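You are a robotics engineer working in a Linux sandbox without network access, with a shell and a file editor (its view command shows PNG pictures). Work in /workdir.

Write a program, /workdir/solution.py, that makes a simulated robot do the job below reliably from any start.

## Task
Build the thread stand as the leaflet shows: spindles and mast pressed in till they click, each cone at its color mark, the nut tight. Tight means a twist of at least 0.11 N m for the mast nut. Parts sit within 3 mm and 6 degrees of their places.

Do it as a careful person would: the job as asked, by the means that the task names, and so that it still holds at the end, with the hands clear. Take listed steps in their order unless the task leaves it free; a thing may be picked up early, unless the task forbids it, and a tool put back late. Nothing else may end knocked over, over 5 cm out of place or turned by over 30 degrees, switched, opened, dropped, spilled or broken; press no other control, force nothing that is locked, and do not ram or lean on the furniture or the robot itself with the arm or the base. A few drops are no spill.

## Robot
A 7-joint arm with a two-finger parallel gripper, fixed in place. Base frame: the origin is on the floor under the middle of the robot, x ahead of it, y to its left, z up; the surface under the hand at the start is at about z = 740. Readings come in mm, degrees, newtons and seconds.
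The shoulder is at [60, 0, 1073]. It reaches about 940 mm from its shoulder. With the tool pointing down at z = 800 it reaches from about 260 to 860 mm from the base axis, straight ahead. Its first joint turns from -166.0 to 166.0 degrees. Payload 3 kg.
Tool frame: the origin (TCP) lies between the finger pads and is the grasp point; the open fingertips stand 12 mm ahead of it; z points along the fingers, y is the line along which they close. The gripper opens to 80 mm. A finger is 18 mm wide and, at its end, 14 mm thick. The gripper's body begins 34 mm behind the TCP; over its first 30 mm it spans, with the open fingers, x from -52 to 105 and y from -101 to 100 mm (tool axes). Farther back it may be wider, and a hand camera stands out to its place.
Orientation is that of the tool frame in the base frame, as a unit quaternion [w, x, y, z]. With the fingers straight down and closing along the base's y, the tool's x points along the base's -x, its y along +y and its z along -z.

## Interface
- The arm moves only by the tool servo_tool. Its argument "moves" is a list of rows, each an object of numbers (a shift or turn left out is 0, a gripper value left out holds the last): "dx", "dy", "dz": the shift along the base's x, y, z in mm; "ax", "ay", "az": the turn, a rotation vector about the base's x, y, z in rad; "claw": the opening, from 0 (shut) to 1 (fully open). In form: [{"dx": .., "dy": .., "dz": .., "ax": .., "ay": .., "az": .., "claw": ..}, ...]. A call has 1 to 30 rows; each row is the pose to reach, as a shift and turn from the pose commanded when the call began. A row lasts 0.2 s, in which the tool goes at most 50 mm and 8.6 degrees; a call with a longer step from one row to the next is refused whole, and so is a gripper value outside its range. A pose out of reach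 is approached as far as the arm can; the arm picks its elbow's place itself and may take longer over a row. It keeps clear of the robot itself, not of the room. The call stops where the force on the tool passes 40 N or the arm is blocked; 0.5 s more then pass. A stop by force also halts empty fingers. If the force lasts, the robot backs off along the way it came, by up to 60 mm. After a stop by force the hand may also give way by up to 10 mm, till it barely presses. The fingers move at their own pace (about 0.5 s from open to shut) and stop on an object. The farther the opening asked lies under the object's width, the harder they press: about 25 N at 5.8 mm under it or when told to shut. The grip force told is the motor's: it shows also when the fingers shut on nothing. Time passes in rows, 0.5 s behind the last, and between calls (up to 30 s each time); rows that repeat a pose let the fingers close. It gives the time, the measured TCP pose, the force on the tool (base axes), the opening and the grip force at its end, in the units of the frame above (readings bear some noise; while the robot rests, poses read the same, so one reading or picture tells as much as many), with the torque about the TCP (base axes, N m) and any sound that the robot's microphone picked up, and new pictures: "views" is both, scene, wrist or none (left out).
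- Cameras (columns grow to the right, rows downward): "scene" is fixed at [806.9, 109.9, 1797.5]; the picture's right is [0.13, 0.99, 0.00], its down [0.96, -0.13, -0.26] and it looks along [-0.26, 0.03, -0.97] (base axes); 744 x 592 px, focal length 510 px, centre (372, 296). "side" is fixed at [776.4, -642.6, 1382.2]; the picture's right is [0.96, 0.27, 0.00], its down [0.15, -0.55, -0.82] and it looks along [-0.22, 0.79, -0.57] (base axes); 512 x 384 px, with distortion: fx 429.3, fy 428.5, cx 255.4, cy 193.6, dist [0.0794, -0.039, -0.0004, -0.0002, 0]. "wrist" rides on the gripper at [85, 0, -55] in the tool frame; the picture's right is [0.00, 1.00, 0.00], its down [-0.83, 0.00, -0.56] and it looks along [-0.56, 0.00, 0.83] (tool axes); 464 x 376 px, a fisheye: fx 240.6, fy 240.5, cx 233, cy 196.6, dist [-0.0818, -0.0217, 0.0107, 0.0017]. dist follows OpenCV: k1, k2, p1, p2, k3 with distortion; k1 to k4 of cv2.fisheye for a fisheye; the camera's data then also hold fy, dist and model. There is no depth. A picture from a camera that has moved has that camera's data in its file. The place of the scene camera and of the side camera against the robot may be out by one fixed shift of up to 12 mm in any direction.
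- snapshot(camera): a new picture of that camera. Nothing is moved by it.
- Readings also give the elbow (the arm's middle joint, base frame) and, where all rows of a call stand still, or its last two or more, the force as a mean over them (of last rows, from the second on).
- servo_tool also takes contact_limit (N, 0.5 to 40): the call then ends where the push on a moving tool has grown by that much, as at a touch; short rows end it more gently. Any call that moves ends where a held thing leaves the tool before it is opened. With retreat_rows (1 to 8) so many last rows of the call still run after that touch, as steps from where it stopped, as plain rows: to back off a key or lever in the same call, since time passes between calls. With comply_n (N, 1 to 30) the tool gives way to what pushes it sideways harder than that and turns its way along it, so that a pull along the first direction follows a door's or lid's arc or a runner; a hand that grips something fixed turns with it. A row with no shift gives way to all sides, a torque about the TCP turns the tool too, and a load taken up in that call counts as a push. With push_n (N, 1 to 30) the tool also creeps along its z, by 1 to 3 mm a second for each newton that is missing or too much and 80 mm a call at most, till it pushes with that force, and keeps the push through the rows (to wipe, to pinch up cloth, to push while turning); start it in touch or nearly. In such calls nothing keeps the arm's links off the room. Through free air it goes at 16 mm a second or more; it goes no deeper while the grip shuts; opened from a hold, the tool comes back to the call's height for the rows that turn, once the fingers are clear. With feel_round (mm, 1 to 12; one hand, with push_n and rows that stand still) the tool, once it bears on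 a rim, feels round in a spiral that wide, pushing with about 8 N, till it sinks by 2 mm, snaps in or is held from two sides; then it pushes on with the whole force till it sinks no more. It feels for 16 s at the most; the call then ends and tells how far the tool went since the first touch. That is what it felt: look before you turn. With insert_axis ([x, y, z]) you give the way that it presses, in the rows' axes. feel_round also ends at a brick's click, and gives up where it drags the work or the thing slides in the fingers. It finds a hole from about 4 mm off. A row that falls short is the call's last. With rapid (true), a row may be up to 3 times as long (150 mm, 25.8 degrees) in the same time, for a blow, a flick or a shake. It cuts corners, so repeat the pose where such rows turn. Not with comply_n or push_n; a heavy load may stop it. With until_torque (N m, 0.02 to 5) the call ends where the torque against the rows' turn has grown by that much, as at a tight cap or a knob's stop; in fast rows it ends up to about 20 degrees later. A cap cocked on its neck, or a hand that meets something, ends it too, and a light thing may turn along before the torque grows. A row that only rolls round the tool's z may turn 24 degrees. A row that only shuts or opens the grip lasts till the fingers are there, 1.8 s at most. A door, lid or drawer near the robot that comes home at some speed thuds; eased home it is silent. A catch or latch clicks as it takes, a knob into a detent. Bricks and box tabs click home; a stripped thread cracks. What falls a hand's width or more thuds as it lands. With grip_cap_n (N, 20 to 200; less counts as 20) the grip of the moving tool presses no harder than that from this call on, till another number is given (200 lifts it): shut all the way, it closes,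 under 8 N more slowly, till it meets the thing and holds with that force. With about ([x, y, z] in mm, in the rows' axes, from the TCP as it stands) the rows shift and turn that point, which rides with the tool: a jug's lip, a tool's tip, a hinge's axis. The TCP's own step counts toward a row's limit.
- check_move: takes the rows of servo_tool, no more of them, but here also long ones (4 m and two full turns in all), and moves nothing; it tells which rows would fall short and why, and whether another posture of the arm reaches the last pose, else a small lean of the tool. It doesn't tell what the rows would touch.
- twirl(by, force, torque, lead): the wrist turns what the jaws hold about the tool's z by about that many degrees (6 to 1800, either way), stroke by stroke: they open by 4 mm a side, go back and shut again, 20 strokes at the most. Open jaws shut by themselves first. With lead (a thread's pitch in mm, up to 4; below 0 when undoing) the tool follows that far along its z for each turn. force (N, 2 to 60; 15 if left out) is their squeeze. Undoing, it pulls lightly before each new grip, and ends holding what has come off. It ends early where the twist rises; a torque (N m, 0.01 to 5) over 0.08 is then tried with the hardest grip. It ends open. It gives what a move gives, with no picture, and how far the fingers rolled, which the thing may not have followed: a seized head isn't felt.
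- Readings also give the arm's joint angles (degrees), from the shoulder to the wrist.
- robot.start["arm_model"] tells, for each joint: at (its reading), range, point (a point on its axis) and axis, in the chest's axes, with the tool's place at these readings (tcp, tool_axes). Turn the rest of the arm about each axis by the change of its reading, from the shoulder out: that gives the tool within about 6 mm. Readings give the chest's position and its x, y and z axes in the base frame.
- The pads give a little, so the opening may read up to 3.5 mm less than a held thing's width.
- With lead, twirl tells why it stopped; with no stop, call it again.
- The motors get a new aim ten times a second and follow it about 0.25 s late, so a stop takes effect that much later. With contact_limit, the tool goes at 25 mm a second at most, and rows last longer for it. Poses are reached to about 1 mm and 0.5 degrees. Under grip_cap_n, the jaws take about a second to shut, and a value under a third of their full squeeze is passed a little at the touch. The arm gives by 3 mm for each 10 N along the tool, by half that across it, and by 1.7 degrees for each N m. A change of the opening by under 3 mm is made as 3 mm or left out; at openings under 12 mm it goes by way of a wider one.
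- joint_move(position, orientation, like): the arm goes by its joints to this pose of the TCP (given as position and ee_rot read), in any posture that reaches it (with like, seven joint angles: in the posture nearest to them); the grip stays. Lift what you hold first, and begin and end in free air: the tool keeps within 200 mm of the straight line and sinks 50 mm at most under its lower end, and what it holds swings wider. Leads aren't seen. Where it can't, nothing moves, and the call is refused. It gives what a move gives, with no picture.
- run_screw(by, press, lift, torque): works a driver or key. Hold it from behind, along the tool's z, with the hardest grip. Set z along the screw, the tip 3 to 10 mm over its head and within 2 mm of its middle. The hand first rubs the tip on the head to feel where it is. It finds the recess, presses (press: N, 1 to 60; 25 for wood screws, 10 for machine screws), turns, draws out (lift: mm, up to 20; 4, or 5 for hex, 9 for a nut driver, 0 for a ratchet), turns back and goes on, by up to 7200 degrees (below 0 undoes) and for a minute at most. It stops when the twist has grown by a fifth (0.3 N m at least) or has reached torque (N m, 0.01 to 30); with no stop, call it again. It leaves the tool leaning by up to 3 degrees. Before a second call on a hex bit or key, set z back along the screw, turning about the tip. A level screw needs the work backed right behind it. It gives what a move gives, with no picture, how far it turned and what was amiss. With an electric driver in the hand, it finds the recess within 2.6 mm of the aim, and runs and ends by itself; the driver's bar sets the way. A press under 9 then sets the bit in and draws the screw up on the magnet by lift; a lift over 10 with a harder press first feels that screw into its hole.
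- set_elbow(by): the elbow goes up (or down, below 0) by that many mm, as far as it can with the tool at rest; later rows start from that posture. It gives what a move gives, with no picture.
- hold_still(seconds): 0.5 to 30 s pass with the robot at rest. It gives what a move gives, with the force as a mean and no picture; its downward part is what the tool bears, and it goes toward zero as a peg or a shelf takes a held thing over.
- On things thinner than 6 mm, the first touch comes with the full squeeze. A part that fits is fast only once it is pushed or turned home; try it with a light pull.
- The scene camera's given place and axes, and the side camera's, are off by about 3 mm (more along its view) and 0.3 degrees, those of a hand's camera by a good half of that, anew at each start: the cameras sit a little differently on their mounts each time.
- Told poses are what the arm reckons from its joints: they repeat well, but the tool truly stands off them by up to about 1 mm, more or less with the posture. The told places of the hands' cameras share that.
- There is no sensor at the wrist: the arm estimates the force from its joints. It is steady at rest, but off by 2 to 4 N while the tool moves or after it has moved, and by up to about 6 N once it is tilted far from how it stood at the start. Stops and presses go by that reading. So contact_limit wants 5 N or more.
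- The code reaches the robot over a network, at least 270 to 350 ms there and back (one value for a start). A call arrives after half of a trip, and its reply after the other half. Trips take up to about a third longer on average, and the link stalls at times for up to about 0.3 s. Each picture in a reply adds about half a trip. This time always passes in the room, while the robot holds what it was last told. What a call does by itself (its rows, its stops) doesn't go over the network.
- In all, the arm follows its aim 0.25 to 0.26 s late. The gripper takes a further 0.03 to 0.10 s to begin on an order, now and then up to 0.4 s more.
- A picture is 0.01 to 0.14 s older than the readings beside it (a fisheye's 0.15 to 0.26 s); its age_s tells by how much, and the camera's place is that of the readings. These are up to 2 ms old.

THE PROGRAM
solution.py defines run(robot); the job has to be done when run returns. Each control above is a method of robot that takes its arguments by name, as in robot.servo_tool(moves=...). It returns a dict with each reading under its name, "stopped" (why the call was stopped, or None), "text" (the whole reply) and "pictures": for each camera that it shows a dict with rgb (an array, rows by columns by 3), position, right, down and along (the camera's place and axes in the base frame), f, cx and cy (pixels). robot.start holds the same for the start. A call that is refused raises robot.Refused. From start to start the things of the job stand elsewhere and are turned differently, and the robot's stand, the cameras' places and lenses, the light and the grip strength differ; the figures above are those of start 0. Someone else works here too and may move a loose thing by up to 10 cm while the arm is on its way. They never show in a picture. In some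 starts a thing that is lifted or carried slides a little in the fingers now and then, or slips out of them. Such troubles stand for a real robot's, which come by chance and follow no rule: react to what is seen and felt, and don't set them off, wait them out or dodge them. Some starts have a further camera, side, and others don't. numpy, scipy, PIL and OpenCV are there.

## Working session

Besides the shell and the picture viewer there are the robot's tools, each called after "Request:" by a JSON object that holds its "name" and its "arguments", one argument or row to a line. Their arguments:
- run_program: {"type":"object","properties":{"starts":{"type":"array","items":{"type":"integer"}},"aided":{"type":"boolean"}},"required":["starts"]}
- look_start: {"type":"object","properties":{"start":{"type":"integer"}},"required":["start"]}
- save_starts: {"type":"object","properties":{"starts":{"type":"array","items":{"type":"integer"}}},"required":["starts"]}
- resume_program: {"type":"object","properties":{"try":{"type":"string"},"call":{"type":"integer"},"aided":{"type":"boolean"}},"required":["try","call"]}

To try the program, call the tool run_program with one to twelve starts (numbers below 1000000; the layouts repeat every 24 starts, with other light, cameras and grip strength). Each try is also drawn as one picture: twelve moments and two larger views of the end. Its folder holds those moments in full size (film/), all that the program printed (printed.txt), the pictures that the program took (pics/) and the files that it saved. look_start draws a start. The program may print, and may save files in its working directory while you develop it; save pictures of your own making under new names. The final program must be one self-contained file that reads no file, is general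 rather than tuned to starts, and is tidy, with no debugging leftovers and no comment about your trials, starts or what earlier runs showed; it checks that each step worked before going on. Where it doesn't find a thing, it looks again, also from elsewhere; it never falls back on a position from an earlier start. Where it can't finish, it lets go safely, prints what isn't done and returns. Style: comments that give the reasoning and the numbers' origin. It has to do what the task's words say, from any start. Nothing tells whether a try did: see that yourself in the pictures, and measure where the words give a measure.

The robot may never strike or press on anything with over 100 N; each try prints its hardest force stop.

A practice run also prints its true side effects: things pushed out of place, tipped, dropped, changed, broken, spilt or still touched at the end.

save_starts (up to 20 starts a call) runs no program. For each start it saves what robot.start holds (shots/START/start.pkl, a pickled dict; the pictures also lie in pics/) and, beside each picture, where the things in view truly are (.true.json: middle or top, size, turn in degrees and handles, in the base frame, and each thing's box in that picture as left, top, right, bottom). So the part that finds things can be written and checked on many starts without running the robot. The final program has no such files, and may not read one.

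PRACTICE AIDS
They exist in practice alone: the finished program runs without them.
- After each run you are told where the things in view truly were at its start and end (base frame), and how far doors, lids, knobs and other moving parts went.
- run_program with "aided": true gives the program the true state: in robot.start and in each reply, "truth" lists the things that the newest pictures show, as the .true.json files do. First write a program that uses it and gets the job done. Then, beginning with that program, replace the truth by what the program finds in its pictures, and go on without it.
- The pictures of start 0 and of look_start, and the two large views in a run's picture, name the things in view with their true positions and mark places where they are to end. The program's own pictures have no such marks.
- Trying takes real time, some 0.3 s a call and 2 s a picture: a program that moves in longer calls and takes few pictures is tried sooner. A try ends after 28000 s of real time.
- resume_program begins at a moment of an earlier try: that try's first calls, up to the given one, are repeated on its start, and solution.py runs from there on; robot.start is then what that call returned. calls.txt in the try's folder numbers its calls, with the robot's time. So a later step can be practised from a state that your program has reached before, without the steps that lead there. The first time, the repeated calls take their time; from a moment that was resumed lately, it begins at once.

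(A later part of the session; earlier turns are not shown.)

```bash
cd /workdir && cat src/d_fit.py
```

```text
# ---------------------------------------------------------------------------- seeing parts

def edges_in(view, part, covers=()):
    """The part's edges that the view shows: points, tangents, and which of them are bold."""
    eye = view.pose.origin
    points, tangents, bold = part.outline(eye)
    shown = view.shows(view.project(points))
    toward = unit(eye - points)[:, None]
    # Walk from each point toward the camera and see whether something is in the way.
    shown &= part.distance(points[:, None] + toward * np.array([[3], [8], [20]])).min(axis=1) > -0.7
    steps = np.linspace(0.01, 0.95, 40)[:, None]
    rays = points[:, None] + (eye - points)[:, None] * steps
    middle_ray = part.middle + (eye - part.middle) * steps
    for cover in [*covers, *(view.hand or ())]:
        if cover.distance(middle_ray).min() < part.extent + 5:
            shown &= cover.distance(rays).min(axis=1) > 0.3
    return points[shown], tangents[shown], bold[shown], bold[shown].sum() / max(bold.sum(), 1)


def normals_in(view, points, tangents):
    pixels = view.project(points)
    along = unit(view.project(points + 0.2 * tangents) - pixels)
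    return pixels, np.c_[-along[:, 1], along[:, 0]]


def likeness(views, part, covers=(), shifts=np.zeros((1, 3))):
    """How well the pictures' edges follow the part's (up to 1), for each shift.

    Creases count only where they help, as the light may leave them unseen.
    """
    total, weights = np.zeros(len(shifts)), 0.0
    for view in views:
        points, tangents, bold, share = edges_in(view, part, covers)
        if bold.sum() < 8:
            continue
        _, n = normals_in(view, points, tangents)
        doubled = np.c_[n[:, 0] ** 2 - n[:, 1] ** 2, 2 * n[:, 0] * n[:, 1]]
        match = (sample(view.edges, view.project(points + shifts[:, None])) * doubled).sum(axis=2)
        total += share * np.maximum(match[:, bold].mean(axis=1), match.mean(axis=1))
        weights += share
    return total / max(weights, 0.6)


def slide(views, part, reach, covers=(), ways=(EX, EY)):
    """The best place for the part within reach along the ways, and its likeness there."""
    ticks = np.linspace(-reach, reach, 2 * int(min(reach / 1.2, 12) if len(ways) > 1 else 2 * reach) + 1)
    shifts = np.array(list(product(ticks, repeat=len(ways)))) @ np.array(ways)
    scores = likeness(views, part, covers, shifts)
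    best = (scores - 0.04 * (np.linalg.norm(shifts, axis=1) / reach) ** 2).argmax()
    return part.shifted(shifts[best]), float(scores[best])


def nearest_edges(view, pixels, normals, reach):
    """How far along each normal the picture's edge lies (pixels), and how clear it is."""
    ticks = np.arange(-reach - 1.5, reach + 1.6, 0.5)
    along = normals[:, ::-1] * [1, -1]
    across = pixels[:, None] + normals[:, None] * ticks[:, None]
    rgb = sum(view.colours(across + k * along[:, None]) for k in (-1, 0, 1)) / 3
    # No logarithm here: it would pull each edge toward its dark side.
    tone = rgb / (rgb.mean(axis=1, keepdims=True) + DARK) @ TONE
    change = np.linalg.norm(tone[:, 4:] - tone[:, :-4], axis=2) / 2
    ticks = ticks[2:-2]
    middle = change[:, 1:-1]
    peak = (middle >= change[:, :-2]) & (middle >= change[:, 2:])
    clear = middle ** 2 / (middle ** 2 + (1.5 * EDGE) ** 2) * peak
    i = (clear * middle ** 0.25 * np.exp(-0.5 * (ticks[1:-1] / reach) ** 2)).argmax(axis=1)
    rows = np.arange(len(i))
    before, at, after = (change[rows, i + k] for k in range(3))
    between = np.clip((after - before) / (2 * (2 * at - before - after) + 1e-9), -0.5, 0.5)
    return ticks[i + 1] + 0.5 * between, clear[rows, i]


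def fit(views, guess, spread, covers=(), frame=np.eye(3), pivot=None, reaches=(4, 3, 2, 2, 1.5)):
    """Moves a part till its edges lie on those of the pictures.

    spread says how far it may stray from the guess: three shifts and three turns (about the
    pivot, else its middle) along the axes of the frame.
    """
    pivot = guess.middle if pivot is None else pivot

    def motion(x):
        axes = turn(frame @ x[3:])
        return Pose(pivot + frame @ x[:3] - axes @ pivot, axes)

    x, hold = np.zeros(6), np.diag(1 / np.array(spread, float) ** 2)
    for reach in reaches:
        now = motion(x)
        nudges = [motion(x + 0.1 * e) @ now.inverse() for e in np.eye(6)]
        rates, misses, weights = [np.zeros((0, 6))], [[]], [[]]
        for view in views:
            points, tangents, bold, _ = edges_in(view, guess.moved(now), covers)
            if len(points) >= 8:
                pixels, normals = normals_in(view, points, tangents)
                miss, clear = nearest_edges(view, pixels, normals, reach)
                rates.append(np.column_stack([((view.project(nudge.out(points)) - pixels)
                                               * normals).sum(axis=1) / 0.1 for nudge in nudges]))
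                misses.append(miss)
                weights.append(clear * np.where(bold, 1, 0.5))
        rates, misses, weights = np.vstack(rates), np.concatenate(misses), np.concatenate(weights)
        step = np.zeros(6)
        for _ in range(4):      # edges that lie far off belong to something else
            w = weights / (1 + ((misses - rates @ step) / (reach / 3)) ** 2)
            step = np.linalg.solve((rates.T * w) @ rates + hold, rates.T @ (w * misses) - hold @ x)
        x += step
    return guess.moved(motion(x))


def nearest_views(views, point, most=3):
    """The views that show the point from nearest, clear of the fingers."""
    def shown(view):
        ray = point + (view.pose.origin - point) * np.linspace(0.02, 0.98, 60)[:, None]
        return view.shows(view.project(point)) and clearance(ray, view.hand or (), 3) > 2
    return sorted(filter(shown, views), key=lambda view: length(view.pose.origin - point))[:most]


def upright_poses(kind, place):
    """How a part may stand with its middle over a place: plumb, or with one side on a step."""
    half, foot = kind.height / 2, kind.radii[0]
    ring = np.array([compass(a) for a in range(0, 360, 15)])
    floors = floor_under(place + ring * (foot + 15))
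    poses = [Part(kind, [*place[:2], floor + half]) for floor in np.unique(floors)]
    if np.ptp(floors) > 0:
        downhill = unit((floors.mean() - floors) @ ring)
        for tilt in np.radians([12, 20, 32]):
            z = floors.min() + foot * np.sin(tilt) + half * np.cos(tilt)
            poses.append(Part(kind, [*place[:2], z], np.cos(tilt) * UP + np.sin(tilt) * downhill))
    return poses


def fallen_poses(kind, place):
    """How it may lie on a level floor."""
    return [Part(kind, [*place[:2], floor_under(place) + height], tilted(tilt, heading))
            for tilt, height in kind.rests if tilt > 1 and (kind is not PAD or tilt < 179)
            for heading in range(0, 360 if tilt < 179 else 1, 15)]


def propped_poses(kind, place):
    """How it may lean on something, or lie on top of it."""
    poses = []
    for tilt in (0, 25, 48, 70, 90) if kind is PAD else (25, 48, 70, 95, 118, 140):
        sine, cosine = np.sin(np.radians(tilt)), np.cos(np.radians(tilt))
        height = (kind.radii * sine + (kind.height / 2 - kind.heights) * cosine).max()
        poses += [Part(kind, [*place[:2], floor_under(place) + height + extra], tilted(tilt, heading))
                  for heading in range(0, 360 if tilt else 1, 24) for extra in (-10, 0, 10)]
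    return [part for part in poses if part.skin(20)[:, 2].min() > TABLE - 2]


POSES = (upright_poses, fallen_poses, propped_poses)        # the commonest first


def settle(views, part, covers=()):
    """Fits a part that is nearly placed, held to stand where it seems to. Gives its likeness."""
    if part.kind.rod and part.tilt < 10:        # on the bottom of a hole, with a little play
        part = fit(views, part, (1.5, 1.5, 0.3, 0.7, 0.7, 1), covers, pivot=part.point(0))
        return part, likeness(views, part, covers)[0]
    if part.kind.rod:
        part = settle_rod(views, part, covers)
        return part, likeness(views, part, covers)[0]
    if part.kind is BAR:        # too narrow to show its roll
        part = fit(views, part, (4, 4, 3, 0.1, 2, 5), covers, part.pose.axes)
        return part, likeness(views, part, covers)[0]
    free = fit(views, part, (4, 4, 3, 8, 8, 8), covers)
    free_score, foot = likeness(views, free, covers)[0], free.point(0)
    floor = floor_under(foot + np.array([EX, -EX, EY, -EY]) * 0.35 * part.kind.radii[0])
    gap = abs(foot[2] - floor[0])       # one picture from above may be out by 7 mm in this
    if free.tilt < 9 and np.ptp(floor) == 0 and gap < 8:
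        standing = copy(free)
        standing.pose = Pose([*free.middle[:2], floor[0] + part.kind.height / 2],
                             turn(swing(free.axis, UP)) @ free.pose.axes)
        standing = fit(views, standing, (3, 3, 0.6, 0.01, 0.01, 3), covers)
        score = likeness(views, standing, covers)[0]
        if (free.tilt < 4 and gap < 4) or score > free_score - 0.03:
            return standing, score
    return free, free_score


def stands_out(view, rod):
    """How much of a rod's length differs in the picture from what is on both its sides.

    Steel mirrors what is round it, so it has no colour of its own.
    """
    across = unit(np.cross(rod.axis, view.pose.origin - rod.middle))
    radius = rod.kind.width / 2
    offsets = np.r_[-radius - 3, radius + 3, radius * np.array([-0.5, 0, 0.5])]
    points = np.linspace(rod.point(5), rod.point(rod.kind.height - 5), 30)
    tone = np.log(view.colours(view.project(points + offsets[:, None, None] * across)) + DARK) @ TONE
    ridge = np.maximum(((tone[2:] - tone[0]) * (tone[2:] - tone[1])).sum(axis=2).max(axis=0), 0)
    return float(np.mean(ridge / (ridge + 0.08 ** 2)))


def colour_share(views, part):
    """How much of the part's body has its kind's colour."""
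    kind = part.kind
    if kind.rod:
        return float(np.mean([stands_out(view, part) for view in views]))
    points = np.array([part.point(h) + part.pose.axes @ compass(a) * 0.7 * kind.radius(h)
                       for h in kind.height * np.array([0.25, 0.5, 0.7]) for a in range(0, 360, 45)])
    return max(float(view.has_colour(kind.colour, points).mean()) for view in views)


SEEN, SURE = 0.55, 0.72     # likeness: a part scores about 0.85, and what isn't one under 0.5
ROD_SEEN = 0.4              # enough where the place is known, as for bright steel against wood


def recognise(views, kind, place, reach, covers, tiers=POSES):
    """The part of this kind that best explains the pictures round a place, and its likeness."""
    views = nearest_views(views, place)
    best = (None, 0.0)
    for poses in tiers if views else ():
        tried = [slide(views, pose, reach, covers) for pose in poses(kind, place)]
        for part, score in sorted(tried, key=lambda pair: -pair[1])[:3]:
            if score > max(0.2, best[1] - 0.3):
                part, score = settle(views, part, covers)
                if score > best[1] and colour_share(views, part) > 0.5:
                    best = (part, score)
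        if best[1] > SURE:
            break
    return best


def colour_plan(views, kind, area, z):
    """For each place at a height, how much the views show there of the kind's colour."""
    total = weights = 0
    for view in views:
        plan = Plan(view, area, z, 3.0)
        sign = view.has_colour(kind.colour, plan.points)
        if kind.colour == "white":
            # The table and base are pale, too, but a part has edges running all ways round it.
            edges = edge_field(plan.rgb)
            every_way = (cv2.GaussianBlur(np.linalg.norm(edges, axis=2), (0, 0), 4.5)
                         - np.linalg.norm(cv2.GaussianBlur(edges, (0, 0), 4.5), axis=2))
            sign = cv2.blur(sign, (7, 7)) * every_way * 3
        elif kind.colour == "dark":     # so is the floor beyond the table
            sign = sign * inside(TABLE_AREA, plan.points, -12)
        weight = plan.valid / np.linalg.norm(plan.points - view.pose.origin, axis=2) ** 3
        if view.hand:       # the lower third of the hand camera's picture is full of fingers
            weight = weight * (view.project(plan.points)[..., 1] < 0.66 * len(view.rgb))
        total, weights = total + weight * sign, weights + weight
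    sign = cv2.GaussianBlur(total / (weights + 1e-12), (0, 0), kind.width / 4 / plan.step)
    return sign * ~inside(LEAFLET_AREA, plan.points), plan      # it shows pictures of the parts


def likely_places(views, kind, area, known, upright):
    """Yields places where the kind's colour gathers outside the known things, the likeliest first."""
    if upright:
        heights = (15, 80) if kind in CONES.values() else (min(kind.height, kind.width) / 2,)
    else:
        heights = (8, 28, 48)
    signs = []
    for height in heights:
        sign, plan = colour_plan(views, kind, area, BOARD + height)
        signs.append(sign)
    sign = np.mean(signs, axis=0) if upright else np.max(signs, axis=0)
    while sign.max() > 0.15:
        row, column = np.unravel_index(sign.argmax(), sign.shape)
        cv2.circle(sign, (int(column), int(row)), int(max(18, kind.width / 2.5) / plan.step), 0, -1)
        place = plan.point(column, row)
        place[2] = floor_under(place) + 10
        if clearance(place + np.outer((0, 15), UP), known, 5) > 3:
            yield place


def find_round_parts(views, kind, area, known, wanted):
    """Parts of a kind in an area that aren't among the known things; stops at so many."""
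    found, doubtful = [], []

    def is_new(point):
        return len(found) < wanted and clearance(point[None], known + found, 9) > 2.5

    # First the quick test for standing parts, then the slower ones for other poses.
    for tiers, tries in ((POSES[:1], 45), (POSES[:2], 16), (POSES[2:], 5)):
        places = likely_places(views, kind, area, known, upright=tiers == POSES[:1])
        for place in islice(filter(is_new, places), tries * (len(found) < wanted)):
            part, score = recognise(views, kind, place, 13, known + found, tiers)
            if score > SURE and is_new(part.middle):
                found.append(part)
            elif score > SEEN - 0.05:       # a close look will tell
                doubtful.append((score, part))
    for _, part in sorted(doubtful, key=lambda pair: -pair[0]):
        found += [part] * is_new(part.middle)
    return found


def follow_up(views, part, covers):
    """The part as the views show it at about its last place, and its likeness."""
    best = settle(views, slide(views, part, 4, covers)[0], covers)
    if best[1] < SURE and not part.kind.rod and part.kind is not BAR:
        best = max(best, recognise(views, part.kind, part.middle, 10, covers), key=lambda t: t[1])
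    return best


def hold_in(view, held, covers):
    """A held part as the hand camera shows it. It may have slid or swung between the pads."""
    tool, score = view.tool, likeness([view], held, covers)[0]

    def slid(part):
        if part.kind is PAD:    # it slides any way, but only the way across the picture shows
            way = np.cross(tool.axes[:, 1], unit(part.middle - view.pose.origin))
            return slide([view], part, 6, covers, (way,))
        return slide([view], part, 14, covers, (part.axis,))

    tried = [(held, score + 0.08), slid(held)]
    if max(score, tried[1][1]) < SEEN + 0.05 and held.kind is not BAR:
        for angle in range(-60, 61, 6):
            swung, swung_score = slid(held.turned(angle * tool.axes[:, 1], tool.out(5 * UP)))
            tried.append((swung, swung_score - 0.05 - abs(angle) / 600))
    seen = max(tried, key=lambda pair: pair[1])[0]
    if held.kind is not PAD:    # pinched foam has no shape that is exact enough to fit
        spread = (0.7, 0.2, 1.0, 0.7, 2.5, 0.7 if held.kind is BAR else 2.5)
        seen = fit([view], seen, spread, covers, tool.axes, tool.origin)
    # The hold as reckoned is better than this one picture unless they clearly differ.
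    differs = length(seen.point(0) - held.point(0)) > 2 or angle_between(seen.axis, held.axis) > 4
    return seen if differs and likeness([view], seen, covers)[0] > max(ROD_SEEN, score) else held


def dragged(views, slab, covers):
    """The motion by which the base or the board has slid from its known place, or None."""
    before, guess = likeness(views, slab, covers)[0], slab
    if before < SEEN:
        guess = max((slide(views, slab.turned(angle * UP, slab.middle), 26, covers)
                     for angle in np.arange(-4.5, 5, 1.5)), key=lambda pair: pair[1])[0]
    seen = fit(views, guess, (2, 2, 0.01, 0.01, 0.01, 1), covers)
    # A fit gains up to 0.06 on a slab that hasn't moved, and 0.13 for a slide of 3 mm.
    if likeness(views, seen, covers)[0] > max(before + 0.08, SEEN):
        return seen.pose @ slab.pose.inverse()
    return None


def find_bar(views, area, covers):
    """The bar, found by its row of holes, as a list of one or none."""
    best = ([], SEEN)
    for view, z in product(views, (TABLE + 8, BOARD + 8, BOARD + 20)):
        holes = dark_holes(view, area, z, 5.5)
        pairs = match_holes(holes[~inside(LEAFLET_AREA, holes)][:40], Bar.HOLES, 2.5)
        if len(pairs) >= 3:
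            along = Bar.HOLES[[i for i, _ in pairs], 0]
            way, middle = np.polyfit(along, np.array([point for _, point in pairs]), 1)
            bar, score = settle(nearest_views(views, middle) or [view],
                                Bar(middle - 4 * UP, bearing(way)), covers)
            if score > best[1]:
                best = ([bar], score)
    return best[0]


def rod_in_hole(views, kind, mouth, covers):
    """A rod of this kind as it would stand in a hole, and how well the views agree."""
    # In the rack a spindle's foot rests on the board. The other holes have a catch, on which
    # a rod may rest higher.
    in_rack = inside(RACK_AREA, mouth)
    rod = Part.standing(kind, mouth - UP * (HOLE_DEPTH + 2 * (in_rack and kind is SPINDLE)))
    views = nearest_views(views, rod.point(0.7 * kind.height))
    rod = slide(views, rod, 2.5, covers)[0]
    if not in_rack:
        rod = slide(views, rod.shifted(5 * UP), 6, covers, ways=(UP,))[0]
    return settle(views, rod, covers)


def streaks(view, kind, area):
    """Yields rods lying flat where the view has a streak of their size, the clearest first.

    A rod differs from the floor on both its sides, and unlike the edges of the furniture it ends.
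    """
    step, radius = 2.0, kind.width / 2
    plan = Plan(view, area, BOARD + radius + 5, step)
    tone = cv2.GaussianBlur(np.log(plan.rgb + DARK) @ TONE, (0, 0), radius / 3 / step)
    free = plan.valid & ~inside(LEAFLET_AREA, plan.points, -8)
    free &= view.project(plan.points)[..., 1] < 0.66 * len(view.rgb)        # above the fingers
    grid = np.dstack(np.meshgrid(*map(np.arange, free.shape[::-1]))).astype(np.float32)
    half = kind.height / 2 / step
    x, y = np.meshgrid(*[np.arange(-int(half) - 14, int(half) + 15)] * 2)
    headings, scores = np.arange(0, 180, 6), []
    for heading in headings:
        along, across = compass(heading)[:2], compass(heading + 90)[:2]
        left, right = (tone - sample(tone, grid + side * across * (radius + 3) / step)
                       for side in (-1, 1))
        ridge = np.maximum((left * right).sum(axis=2), 0)
        ridge = ridge / (ridge + 0.12 ** 2) * free
        t, on_line = x * along[0] + y * along[1], abs(x * across[0] + y * across[1]) < 1
        body, *ends = (cv2.filter2D(ridge, -1, np.float32(mask / mask.sum())) for mask in (
            on_line & (abs(t) < 0.9 * half), on_line & (abs(t - half - 9) < 5),
            on_line & (abs(t + half + 9) < 5)))
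        scores.append(body - 0.6 * np.maximum(*ends))
    scores = np.array(scores)
    while scores.max() > 0.2:
        i, row, column = np.unravel_index(scores.argmax(), scores.shape)
        rod = Part(kind, plan.point(column, row), compass(headings[i]))
        scores[:, rod.distance(plan.points) < 4] = 0
        yield rod


def raised(rod, eye, heights):
    """The rod with its ends moved along their lines of sight to other heights."""
    ends = [end + (eye - end) * (z - end[2]) / (eye - end)[2]
            for end, z in zip((rod.point(0), rod.point(rod.kind.height)), heights)]
    return Part(rod.kind, (ends[0] + ends[1]) / 2, ends[1] - ends[0])


def find_fallen_rod(views, kind, area, covers, earlier):
    """A rod that lies or leans somewhere, as a list of one or none.

    What the earlier views show at the same place belongs to the furniture.
    """
    def merit(rod):
        before = likeness(nearest_views(earlier, rod.middle), rod, covers)[0]
        sunk = max(0.0, -clearance(rod.skin(10), covers, 0) - 3)
        near = nearest_views(views, rod.middle)
        if not near or clearance(rod.middle[None], covers, 1) < 0:
            return 0.0
        return (likeness(near, rod, covers)[0] - 0.4 * (1 - colour_share(near, rod))
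                - max(0.0, before - 0.15) - sunk / 10)

    tried = []
    for view in views:
        for rod in islice(streaks(view, kind, area), 8):
            eye = view.pose.origin
            flat = raised(rod, eye, [floor_under(rod.middle) + kind.width / 2] * 2)
            before = likeness(nearest_views(earlier, flat.middle), flat, covers)[0]
            tried.append((slide([view], flat, 2.5, covers)[1] - before, flat, eye))
    best = ([], 0.7 * ROD_SEEN)       # a close look will tell
    for _, flat, eye in sorted(tried, key=lambda t: -t[0])[:5]:
        near = nearest_views(views, flat.middle) or views
        levels = flat.middle[2] + np.array([-22, -9, 0, 8, 15, 22, 32, 45])
        levels = levels[levels > TABLE]
        rods = [raised(flat, eye, heights) for heights in product(levels, repeat=2)]
        rods.sort(key=lambda rod: 0.002 * abs(rod.tilt - 90) - likeness(near, rod, covers)[0])
        for rod in [flat] + rods[:2]:
            rod = right_way_round(near, rod, covers)
            if merit(rod) > best[1]:
                best = ([rod], merit(rod))
    return best[0]


def flipped(part):
    return Part(part.kind, part.middle, -part.axis)


def settle_rod(views, rod, covers):
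    """Fits a fallen rod: across its length, then along it, where only its ends tell."""
    rod = fit(views, rod, (3, 3, 3, 4, 4, 4), covers)
    rod = slide(views, rod, 20, covers, ways=(rod.axis,))[0]
    rod = fit(views, rod, (3, 3, 3, 4, 4, 4), covers)
    ends = np.array([rod.point(0), rod.point(rod.kind.height)])
    levels = floor_under(ends) + rod.kind.width / 2
    if np.ptp(levels) == 0 and abs(ends[:, 2] - levels).max() < 5:      # it lies flat
        rod = fit(views, raised(rod, views[0].pose.origin, levels), (3, 3, 0.1, 0.1, 0.1, 4), covers)
    return rod


def right_way_round(views, rod, covers):
    """A fallen rod, or the same with its ends swapped, whichever fits the views better."""
    return max((settle_rod(views, way, covers) for way in (rod, flipped(rod))),
               key=lambda way: likeness(views, way, covers)[0])
```

```bash
cd /workdir && cat src/h_hands.py
```

```text
# ---------------------------------------------------------------------------- handling parts

# How far the hand can lie over before it meets a table that its fingertips are near: with the
# camera underneath (a slant above 0), and the other way.
FLATTEST = (-58.0, 33.0)


def righting_lean(kind):
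    """A lean from which a part still drops back on its foot: half of that at which it tips."""
    return 0.0 if kind.rod else 0.55 * np.degrees(np.arctan2(kind.radii[0], 0.45 * kind.height))


def slant_of(part, axes):
    """The angle between the fingers and the part's axis, signed as the tilt of hand_down."""
    return float(np.degrees(np.arctan2(-part.axis @ axes[:, 0], -part.axis @ axes[:, 2])))


def grip_height(part):
    """Where a part is gripped; a fallen one far enough from its top for the whole pad."""
    return part.kind.grip if part.tilt < 35 else min(part.kind.grip, part.kind.height - 6)


def grip_places(kind):
    """None, for the right grip height, and then makeshift ones from the middle outward."""
    return [None, *sorted(np.arange(10, kind.height - 9, 12), key=lambda h: abs(h - kind.height / 2))]


def hover_for(grasp, part, opening):
    """The pose on the way to the grasp with the fingertips 15 mm short of the part."""
    up = way_up(grasp)
    near = part.skin(8)
    near = near[np.linalg.norm(np.cross(near - grasp.origin, up), axis=1) < 45]
    fingers = grasp.out(hand_skin(round(opening))[0])
    return grasp.shifted(up * ((near @ up).max() - (fingers @ up).min() + 15))


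def squared(load, opening):
    """A part in the tool's frame once the pads have centred it and squared it to their faces."""
    if load.kind is BAR:
        across = load.pose.axes[:, 1]
        axes, pinch = turn(swing(across, EY * np.sign(across[1]))), load.middle
    else:
        axes = turn(swing(load.axis, load.axis * [1, 0, 1]))
        height = np.clip((4 * UP - load.point(0)) @ load.axis, 0, load.kind.height)
        pinch = load.point(height)
    load = load.moved(Pose(pinch * [1, 0, 1] - axes @ pinch, axes))
    if load.kind is PAD:
        load.pose = Pose(load.middle, np.column_stack([np.cross(EY, load.axis), EY, load.axis]))
        load.squash = (opening - 0.5) / PAD.width
    return load


def at_rest(part):
    """How a part comes to rest that is let go just over the floor."""
    floor = floor_under(part.middle)
    if part.kind is BAR:
        return Bar([*part.middle[:2], floor + BAR.height / 2], bearing(part.pose.axes[:, 0]))
    if not part.kind.rod and part.tilt <= righting_lean(part.kind) + 3:
        return Part.standing(part.kind, [*part.point(0)[:2], floor])
    tilt, height = min(part.kind.rests, key=lambda rest: abs(rest[0] - 90))
    return Part(part.kind, [*part.middle[:2], floor + height], tilted(tilt, bearing(part.axis)))


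def holding(load, target):
    """The hand's poses that put the held part at the target, turned every way round."""
    spins = (0, 180) if load.kind is BAR else range(0, 360, 15)
    return [target.pose @ Pose(np.zeros(3), turn(UP * spin)) @ load.pose.inverse()
            for spin in spins]


# Slants at which a part may go to its seat. The nut has to turn about the fingers' axis, and
# the hold on a pad or holder is too short to aim it from the side.
SLANTS = {NUT: (-8, 8), PAD: (-25, 25), HOLDER: (-25, 25)}
ANY_SLANT = (-100, 55)


class Blocked(Failed):
    """There is no room for the hand at a part."""

    def __init__(self, part):
        super().__init__("the hand can't get at it")
        self.part = part


class Hands:
    """Picks parts up, carries them and lets them go."""

    def __init__(self, space, eyes):
        self.space, self.eyes, self.arm = space, eyes, space.arm
        self.width = 0.0        # of the held part, where it is gripped

    def placings(self, seat, load):
        """The hand's poses that bring a load to its seat, as (cost, pose, how far short of it).

        The hand's body meets the spindle's top before a pad or holder is down, so those
        slide the rest of the way.
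        """
        low, high = SLANTS.get(seat.kind, ANY_SLANT)
        if not low < slant_of(load, np.eye(3)) < high:
            return []
        return [(short / 6 + self.space.turning_cost(pose), pose.shifted(short * UP), short)
                for pose in holding(load, seat.part)
                for short in (range(0, 46, 3) if seat.kind in (PAD, HOLDER) else (0,))]

    @lru_cache(maxsize=None)
    def placeable(self, seat, slant):
        """Whether a part that is held at this slant can go straight to the seat."""
        part = seat.part
        load = part.moved(Pose(part.point(part.kind.grip), hand_down(0, slant)).inverse())
        return any(self.space.ranked(self.placings(seat, load), part.kind.width + 10, seat.onto,
                                     seat.entry + 20))

    def hand_axes(self, part, seat, makeshift):
        """Yields ways to turn the hand with the fingers closing across a part, as (cost, axes)."""
        if part.kind is BAR:    # rolled by about 16 degrees, the hand fits behind the bare base
            for roll, side, heading in product((0, 16, 17.5, 19), (1, -1), (0, 180)):
                yield roll ** 2 / 25, part.pose.axes @ turn(side * roll * EX) @ hand_down(heading)
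            return
        frame = turn(swing(UP, part.axis)) if part.tilt > 3 else np.eye(3)
        if part.tilt > 170:
            frame = turn(180 * EX)
        first = bearing(part.axis) if 8 < part.tilt < 170 else 0
        if 35 < part.tilt < 145:    # the fingers come down on both sides, or rolled off a wall
            spins = [s + roll for s in (0, 180) for roll in (0, 8, -8, 20, -20, 35, -35)]
        else:
            spins = range(0, 360, 15)
        slants = range(-50, 51, 10) if part.tilt < 8 else range(-175, 181, 5)
        for slant, spin in product(slants, spins):
            axes = frame @ hand_down(first + spin, slant)
            tilt, roll = angle_between(axes[:, 2], -UP), abs(90 - angle_between(axes[:, 1], UP))
            if tilt > 60 or (part.tilt < 35 and abs(slant) > 60):
                continue
            left = abs(slant - np.clip(slant, *FLATTEST))       # its lean if it is stood down
            if seat and not makeshift and self.placeable(seat, slant):
                cost = abs(slant) / 5 + tilt / 30
            elif left <= righting_lean(part.kind):
                cost = 22 + left / 4 + tilt / 15
            elif part.tilt > 145:       # it has to be laid on its side first
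                cost = 40 + left / 4
            else:       # a rod can go by way of the rack if the hand can stand it up
                cost = 40 + tilt / 10 + 6 * (part.kind.rod and not ANY_SLANT[0] < slant < ANY_SLANT[1])
            if part.kind.rod and part.tilt > 35:    # a tilted finger has only its corner down
                cost += (tilt / 12) ** 2
            yield cost + roll / 4 * (part.tilt > 35), axes

    def grasps(self, part, seat, height=None):
        """Ways to take a part at a height, by default the right one, as (cost, pose)."""
        kind, options, makeshift = part.kind, [], height is not None
        height = height if makeshift else grip_height(part)
        fingers = hand_skin(round(kind.width_at(height) + 8))[0]
        fingers = fingers[fingers[:, 2] > 0]
        for cost, axes in self.hand_axes(part, seat, makeshift):
            pose = Pose(part.point(height), axes)
            # The fingertips stay 2 mm over what the part rests on.
            points = pose.out(fingers)
            sunk = max(0.0, (floor_under(points) - points[:, 2]).max() + 2.0)
            if sunk < 13.5:     # else the pads would not get down to its axis
                pose = pose.shifted(sunk * way_up(pose))
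                options.append((cost + sunk / 4 * (kind is PAD) + self.space.turning_cost(pose), pose))
        return options

    def choose_grasp(self, part, seat):
        """The best grasp and the part's width there, with the opening for it.

        That is 18 mm more than the part, less where it's tight. A long part whose top is out
        of reach is gripped anywhere, to be moved to a better place.
        """
        kind = part.kind
        for height in grip_places(kind):
            options = self.grasps(part, seat, height)
            width = kind.width_at(grip_height(part) if height is None else height)
            choices = [(option[0] - spare / 5, option[1], width, width + spare) for spare in (18, 9)
                       for option in [self.space.best(options, width + spare, part)] if option]
            if choices:
                return min(choices, key=lambda choice: choice[0])[1:]
        raise Blocked(part)

    def take(self, part, seat):
        """Looks at a part twice, goes down to it by touch, grips it and lifts it.

        The hold is chosen to suit the seat, if there is one.
        """
        arm, space, eyes = self.arm, self.space, self.eyes
        grasp = self.choose_grasp(part, seat)[0]
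        part, views = eyes.look_at(part, heading_and_lean(grasp.axes)[0])
        for tries_left in (2, 1, 0):
            grasp, self.width, opening = self.choose_grasp(part, seat)
            hover = hover_for(grasp, part, opening)
            if arm.misses(hover) < 8:
                break
            space.travel(hover, opening)
            if tries_left:      # it may have been moved meanwhile
                part = eyes.look_again(part, views)
        arm.go(hover, opening=opening)
        if arm.feel(grasp, 7, 6) and length(arm.pose.origin - grasp.origin) > 3:
            arm.go(hover)
            eyes.forget(part, "the hand met something on its way down")
        if part.kind.rod and grasp.origin[2] - floor_under(grasp.origin) < 19:
            # A lying rod is so thin that the fingertips have to be all but on the floor.
            self.skim_floor()
        if not self.clamp(part.kind):
            closed_at = arm.opening
            arm.grip(opening)
            arm.go(hover)
            if likeness([arm.look()], part, space.covers(part))[0] > ROD_SEEN and closed_at < 3:
                eyes.mirages.append(part)
            eyes.forget(part, f"the fingers closed to {closed_at:.0f} mm")
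        space.loose.remove(part)
        space.load = squared(part.moved(arm.pose.inverse()), arm.opening)
        # What was lying may swing down between the pads, so it is lifted by its length. A rod
        # has to leave its hole even if it slides through the pads, or it would drag the board.
        lying = part.tilt > 35 and part.kind.height > 60
        lift = part.kind.height if lying else 45 if part.kind.rod else 25
        arm.go(arm.aim.shifted(lift * way_up(grasp)), 10)
        if lying:
            eyes.check_load()

    def skim_floor(self):
        """Lowers the fingertips onto the floor just under them and lifts them off it again."""
        self.arm.feel(self.arm.aim.shifted(-5 * UP), 5, 1)
        self.arm.follow([self.arm.aim.shifted(0.8 * UP)] * 2)

    def clamp(self, kind):
        """Closes the fingers. True if they stop on something of the part's width."""
        # Foam is pinched by 14 mm, which holds it with about 8 N. It may spring off the pads
        # at the first touch, which ends the call early.
        for _ in range(3):
            if not self.arm.grip(PAD.width - 14 if kind is PAD else 0):
                break
        return self.holds(kind)

    def holds(self, kind):
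        least = max(self.width - (17 if kind is PAD else 9), 3)
        return self.arm.squeeze > 2.5 and least < self.arm.opening < self.width + 5

    def bring(self, seat):
        """Carries the held part to hang over its seat.

        Gives the hand's pose at the seat, and how far short of that it has to let go; None
        if the part can't be put there with this hold.
        """
        arm, space = self.arm, self.space
        for _ in range(3):
            option = space.best(self.placings(seat, space.load), self.width + 10, seat.onto,
                                seat.entry + 20)
            if option is None:
                return None
            goal = option[1].shifted(-option[2] * UP)
            spin = seat.part.pose.inverse() @ goal @ space.load.pose
            space.travel(goal.shifted((seat.entry + 20) * UP))
            if not self.holds(seat.kind):
                raise Slipped("the fingers are empty")
            self.eyes.follow_base(*self.eyes.check_load())
            better = seat.part.pose @ spin @ space.load.pose.inverse()
            if (length(better.origin - goal.origin) < 4
                    and length(turn_between(goal.axes, better.axes)) < 4):
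                break
        arm.go(better.shifted((seat.entry + 5) * UP), 10)
        return better, option[2]

    def let_go(self):
        """Takes any push off, opens by 6 mm a side and rises clear of the part."""
        arm = self.arm
        if arm.misses(arm.aim) > 1:
            arm.follow([arm.pose] * 2)
        self.space.load = None
        arm.follow([arm.aim] * 3, self.width + 11)
        arm.go(arm.aim.shifted(45 * way_up(arm.aim)))

    def into_hole(self, goal):
        """Lowers the held rod into the hole under it by touch. True if it clicks."""
        arm = self.arm
        if not arm.lower(goal.shifted(-2 * UP), 7, HOLE_DEPTH - 3) and not arm.clicked:
            arm.feel_round(12)
            if not arm.clicked and arm.above(goal) > HOLE_DEPTH - 3:
                raise Failed("it did not find its hole")
        return arm.clicked

    def stand_in_rack(self):
        """Puts the held rod back in a free hole of the rack. False if this hold doesn't allow it."""
        space = self.space
        for mouth in RACK_HOLES[::-1]:
            seat = Seat(Part.standing(space.load.kind, mouth - HOLE_DEPTH * UP))
            brought = clearance(seat.part.skin(10), space.loose, 6) > 5 and self.bring(seat)
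            if brought:
                self.into_hole(brought[0])
                self.let_go()
                space.loose.append(seat.part)
                return True
        return False

    def free_spots(self, reach, radius, avoid):
        """Level places for a part, as (cost, point on the floor).

        The part extends by the vector reach both ways from its middle, and by radius round that.
        """
        spots = np.array([[x, y, 0.0] for x in range(-490, 491, 20) for y in range(-300, -30, 20)])
        spots[:, 2] = floor_under(spots)
        body = spots[:, None] + np.outer(np.linspace(-1, 1, 5), reach) + 6 * UP
        rim = body[:, :, None] + (radius + 10) * np.array([compass(a) for a in range(0, 360, 45)])
        things = self.space.floors[2:] + self.space.covers()
        room = np.min([thing.distance(body) for thing in things], axis=(0, 2)) - radius
        free = (np.ptp(floor_under(rim), axis=(1, 2)) == 0) & (room > 20)
        if avoid is not None:
            free &= avoid.distance(spots) > 150
        # A short way means less chance to slip. From the board, a part has farther to roll
        # before it falls off the table.
        cost = (np.linalg.norm((spots - self.arm.aim.origin)[:, :2], axis=1) / 120
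                - np.minimum(room, 70) / 20 + 5 * ~inside(BOARD_AREA, spots, -30)
                + abs(np.linalg.norm((spots - self.arm.shoulder)[:, :2], axis=1) - 540) / 100)
        return [(cost[i], spots[i]) for i in np.argsort(cost) if free[i]][:60:2]

    def resting_options(self, avoid):
        """Poses of the hand that stand the held part down or lay it down, as (cost, pose).

        A part that can't be stood up with this hold is laid across the arm's reach, the way
        in which the hand can lie over farthest.
        """
        load, shoulder = self.space.load, self.arm.shoulder
        kind, skin, options = load.kind, load.skin(8), []
        slant = slant_of(load, np.eye(3))
        spots = {(heading, lying): self.free_spots(lying * kind.height / 2 * compass(heading),
                                                   kind.width / 2, avoid)
                 for heading in range(0, 360, 15) for lying in (False, True)}
        for tilt in {*np.arange(-55, 56, 5.0), float(np.clip(slant, -58, 58))}:
            lean = abs(wrap(slant - tilt))
            if lean <= righting_lean(kind) and not kind.rod:
                cost, lying = lean / 5, False
            elif abs(lean - 92) < 38:
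                cost, lying = 20 + abs(lean - 92) / 3 + abs(tilt) / 10, True
            else:
                continue
            for heading in range(0, 360, 15):
                axes = hand_down(heading, tilt)
                offset = [*(axes @ load.middle)[:2], (skin @ axes[2]).min()]
                for spot_cost, spot in spots[heading, lying]:
                    radial = abs(np.cos(np.radians(heading - bearing(spot - shoulder))))
                    options.append((cost + spot_cost + 8 * radial * lying, Pose(spot - offset, axes)))
        return options

    def parking_options(self):
        """Poses of the hand that lay the bar on the table beside the board."""
        options = []
        for x, y in product((-500, -475, 475, 500), (-190, -150, -110, -70)):
            bar = Bar([x, y, TABLE + 4], 90)
            room = clearance(bar.skin(20), self.space.covers(), 70)
            away = length((bar.middle - self.arm.shoulder)[:2])
            options += [(-room / 10 + abs(away - 520) / 150 + self.space.turning_cost(pose), pose)
                        for pose in holding(self.space.load, bar) if room > 15]
        return options

    def set_down(self, avoid=None):
        """Puts the held part on a free spot, well away from a part that is to be avoided."""
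        arm, space = self.arm, self.space
        if space.load.kind.rod and self.stand_in_rack():
            return
        options = self.parking_options() if space.load.kind is BAR else self.resting_options(avoid)
        # Where the fingertips stand out under the part, it drops the last few millimetres.
        option = space.best([(cost + drop / 2, pose.shifted(drop * UP))
                             for cost, pose in options for drop in (0, 2.5, 5, 8)],
                            self.width + 10)
        if option is None:
            raise Failed("there is no room to set it down")
        space.travel(option[1].shifted(18 * UP))
        arm.feel(option[1].shifted(-1 * UP), 5, 3)
        part = space.load.moved(arm.pose)
        self.let_go()
        space.loose.append(at_rest(part))

    def could_take(self, part, without):
        """Whether the hand could get at a part if some loose ones weren't there."""
        space = copy(self.space)
        space.loose = [other for other in space.loose if other not in without]
        return any(any(space.ranked(self.grasps(part, None, height), part.kind.width + 9, part))
                   for height in grip_places(part.kind)[::2])

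    def make_room(self, part):
        """Moves a neighbour that keeps the hand from a part; if there is none, pushes the part."""
        gaps = {other: clearance(other.skin(12), [part], 110) for other in self.space.loose
                if other is not part and not other.kind.rod}
        near = sorted((other for other in gaps if gaps[other] < 110), key=gaps.get)
        for count, other in enumerate(near, 1):
            if self.could_take(part, near[:count]) and self.could_take(other, []):
                self.take(other, None)
                self.set_down(avoid=part)
                return
        self.shove(part)

    def shoves(self, part):
        """Ways to push a part to where it can be taken, as (cost, the hand's first pose, shift).

        A rod is pushed at its end, as it would only roll back from a push on its side.
        """
        space, skin, fingers, options = self.space, part.skin(6), hand_skin(0)[0], []
        walls = space.floors[2:] + space.covers(part)
        ends = (bearing(part.axis), bearing(-part.axis))
        for heading in ends if part.kind.rod else range(0, 360, 45):
            way, side = compass(heading), compass(heading + 90)
            for shift in np.outer((35, 70, 110, 160), way):
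                moved = part.shifted(shift)
                if (not inside(TABLE_AREA, moved.middle, -60)
                        or clearance(np.linspace(part.middle, moved.middle, 20), walls, 1) < 0):
                    break
                if not self.could_take(moved, [part]):
                    continue
                rear = part.middle + way * ((skin - part.middle) @ way).min()
                for turned, tilt, aside in product((0, 90, 180, 270), (0, 8, -8, 16, -16, 30, -30),
                                                   (0, 5, -5, 9, -9)):
                    axes = hand_down(heading + turned, tilt)
                    tips = fingers @ axes.T
                    tips = tips[tips[:, 2] < tips[:, 2].min() + min(part.kind.width, 20)]
                    tip = way * ((tips @ way).max() + 4) + side * ((tips @ side).mean() + aside)
                    start = Pose(rear - tip, axes).at_height(floor_under(rear) + 2 - tips[:, 2].min())
                    cost = length(shift) / 20 + abs(tilt) / 6 + abs(aside) / 4
                    options.append((cost + space.turning_cost(start), start, shift))
                break
        return options

    def shove(self, part):
        """Pushes a part along the floor with shut fingers. It has to be looked for afterward."""
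        arm, space = self.arm, self.space
        without = copy(space)
        without.loose = [other for other in space.loose if other is not part]
        for _, start, shift in islice(space.ranked(self.shoves(part), 0, part), 150):
            way = line(start, start.shifted(shift), 10)
            if all(without.room(pose, 0) > 0 for pose in way) and arm.reaches(way)[0].all():
                space.travel(start.shifted(40 * UP), 0)
                if not arm.feel(start, 7, 6):
                    self.skim_floor()
                    arm.feel(arm.aim.shifted(shift + 4 * unit(shift)), 10, 5)
                pushed = part.shifted((arm.aim.origin - start.origin) * [1, 1, 0])
                arm.go(arm.aim.shifted(40 * UP - 4 * unit(shift)), opening=40)
                self.eyes.forget(self.eyes.renew(part, pushed), "it was pushed out of a tight place")
        raise Hopeless(f"the hand can't get at the {part.kind.name}")
```

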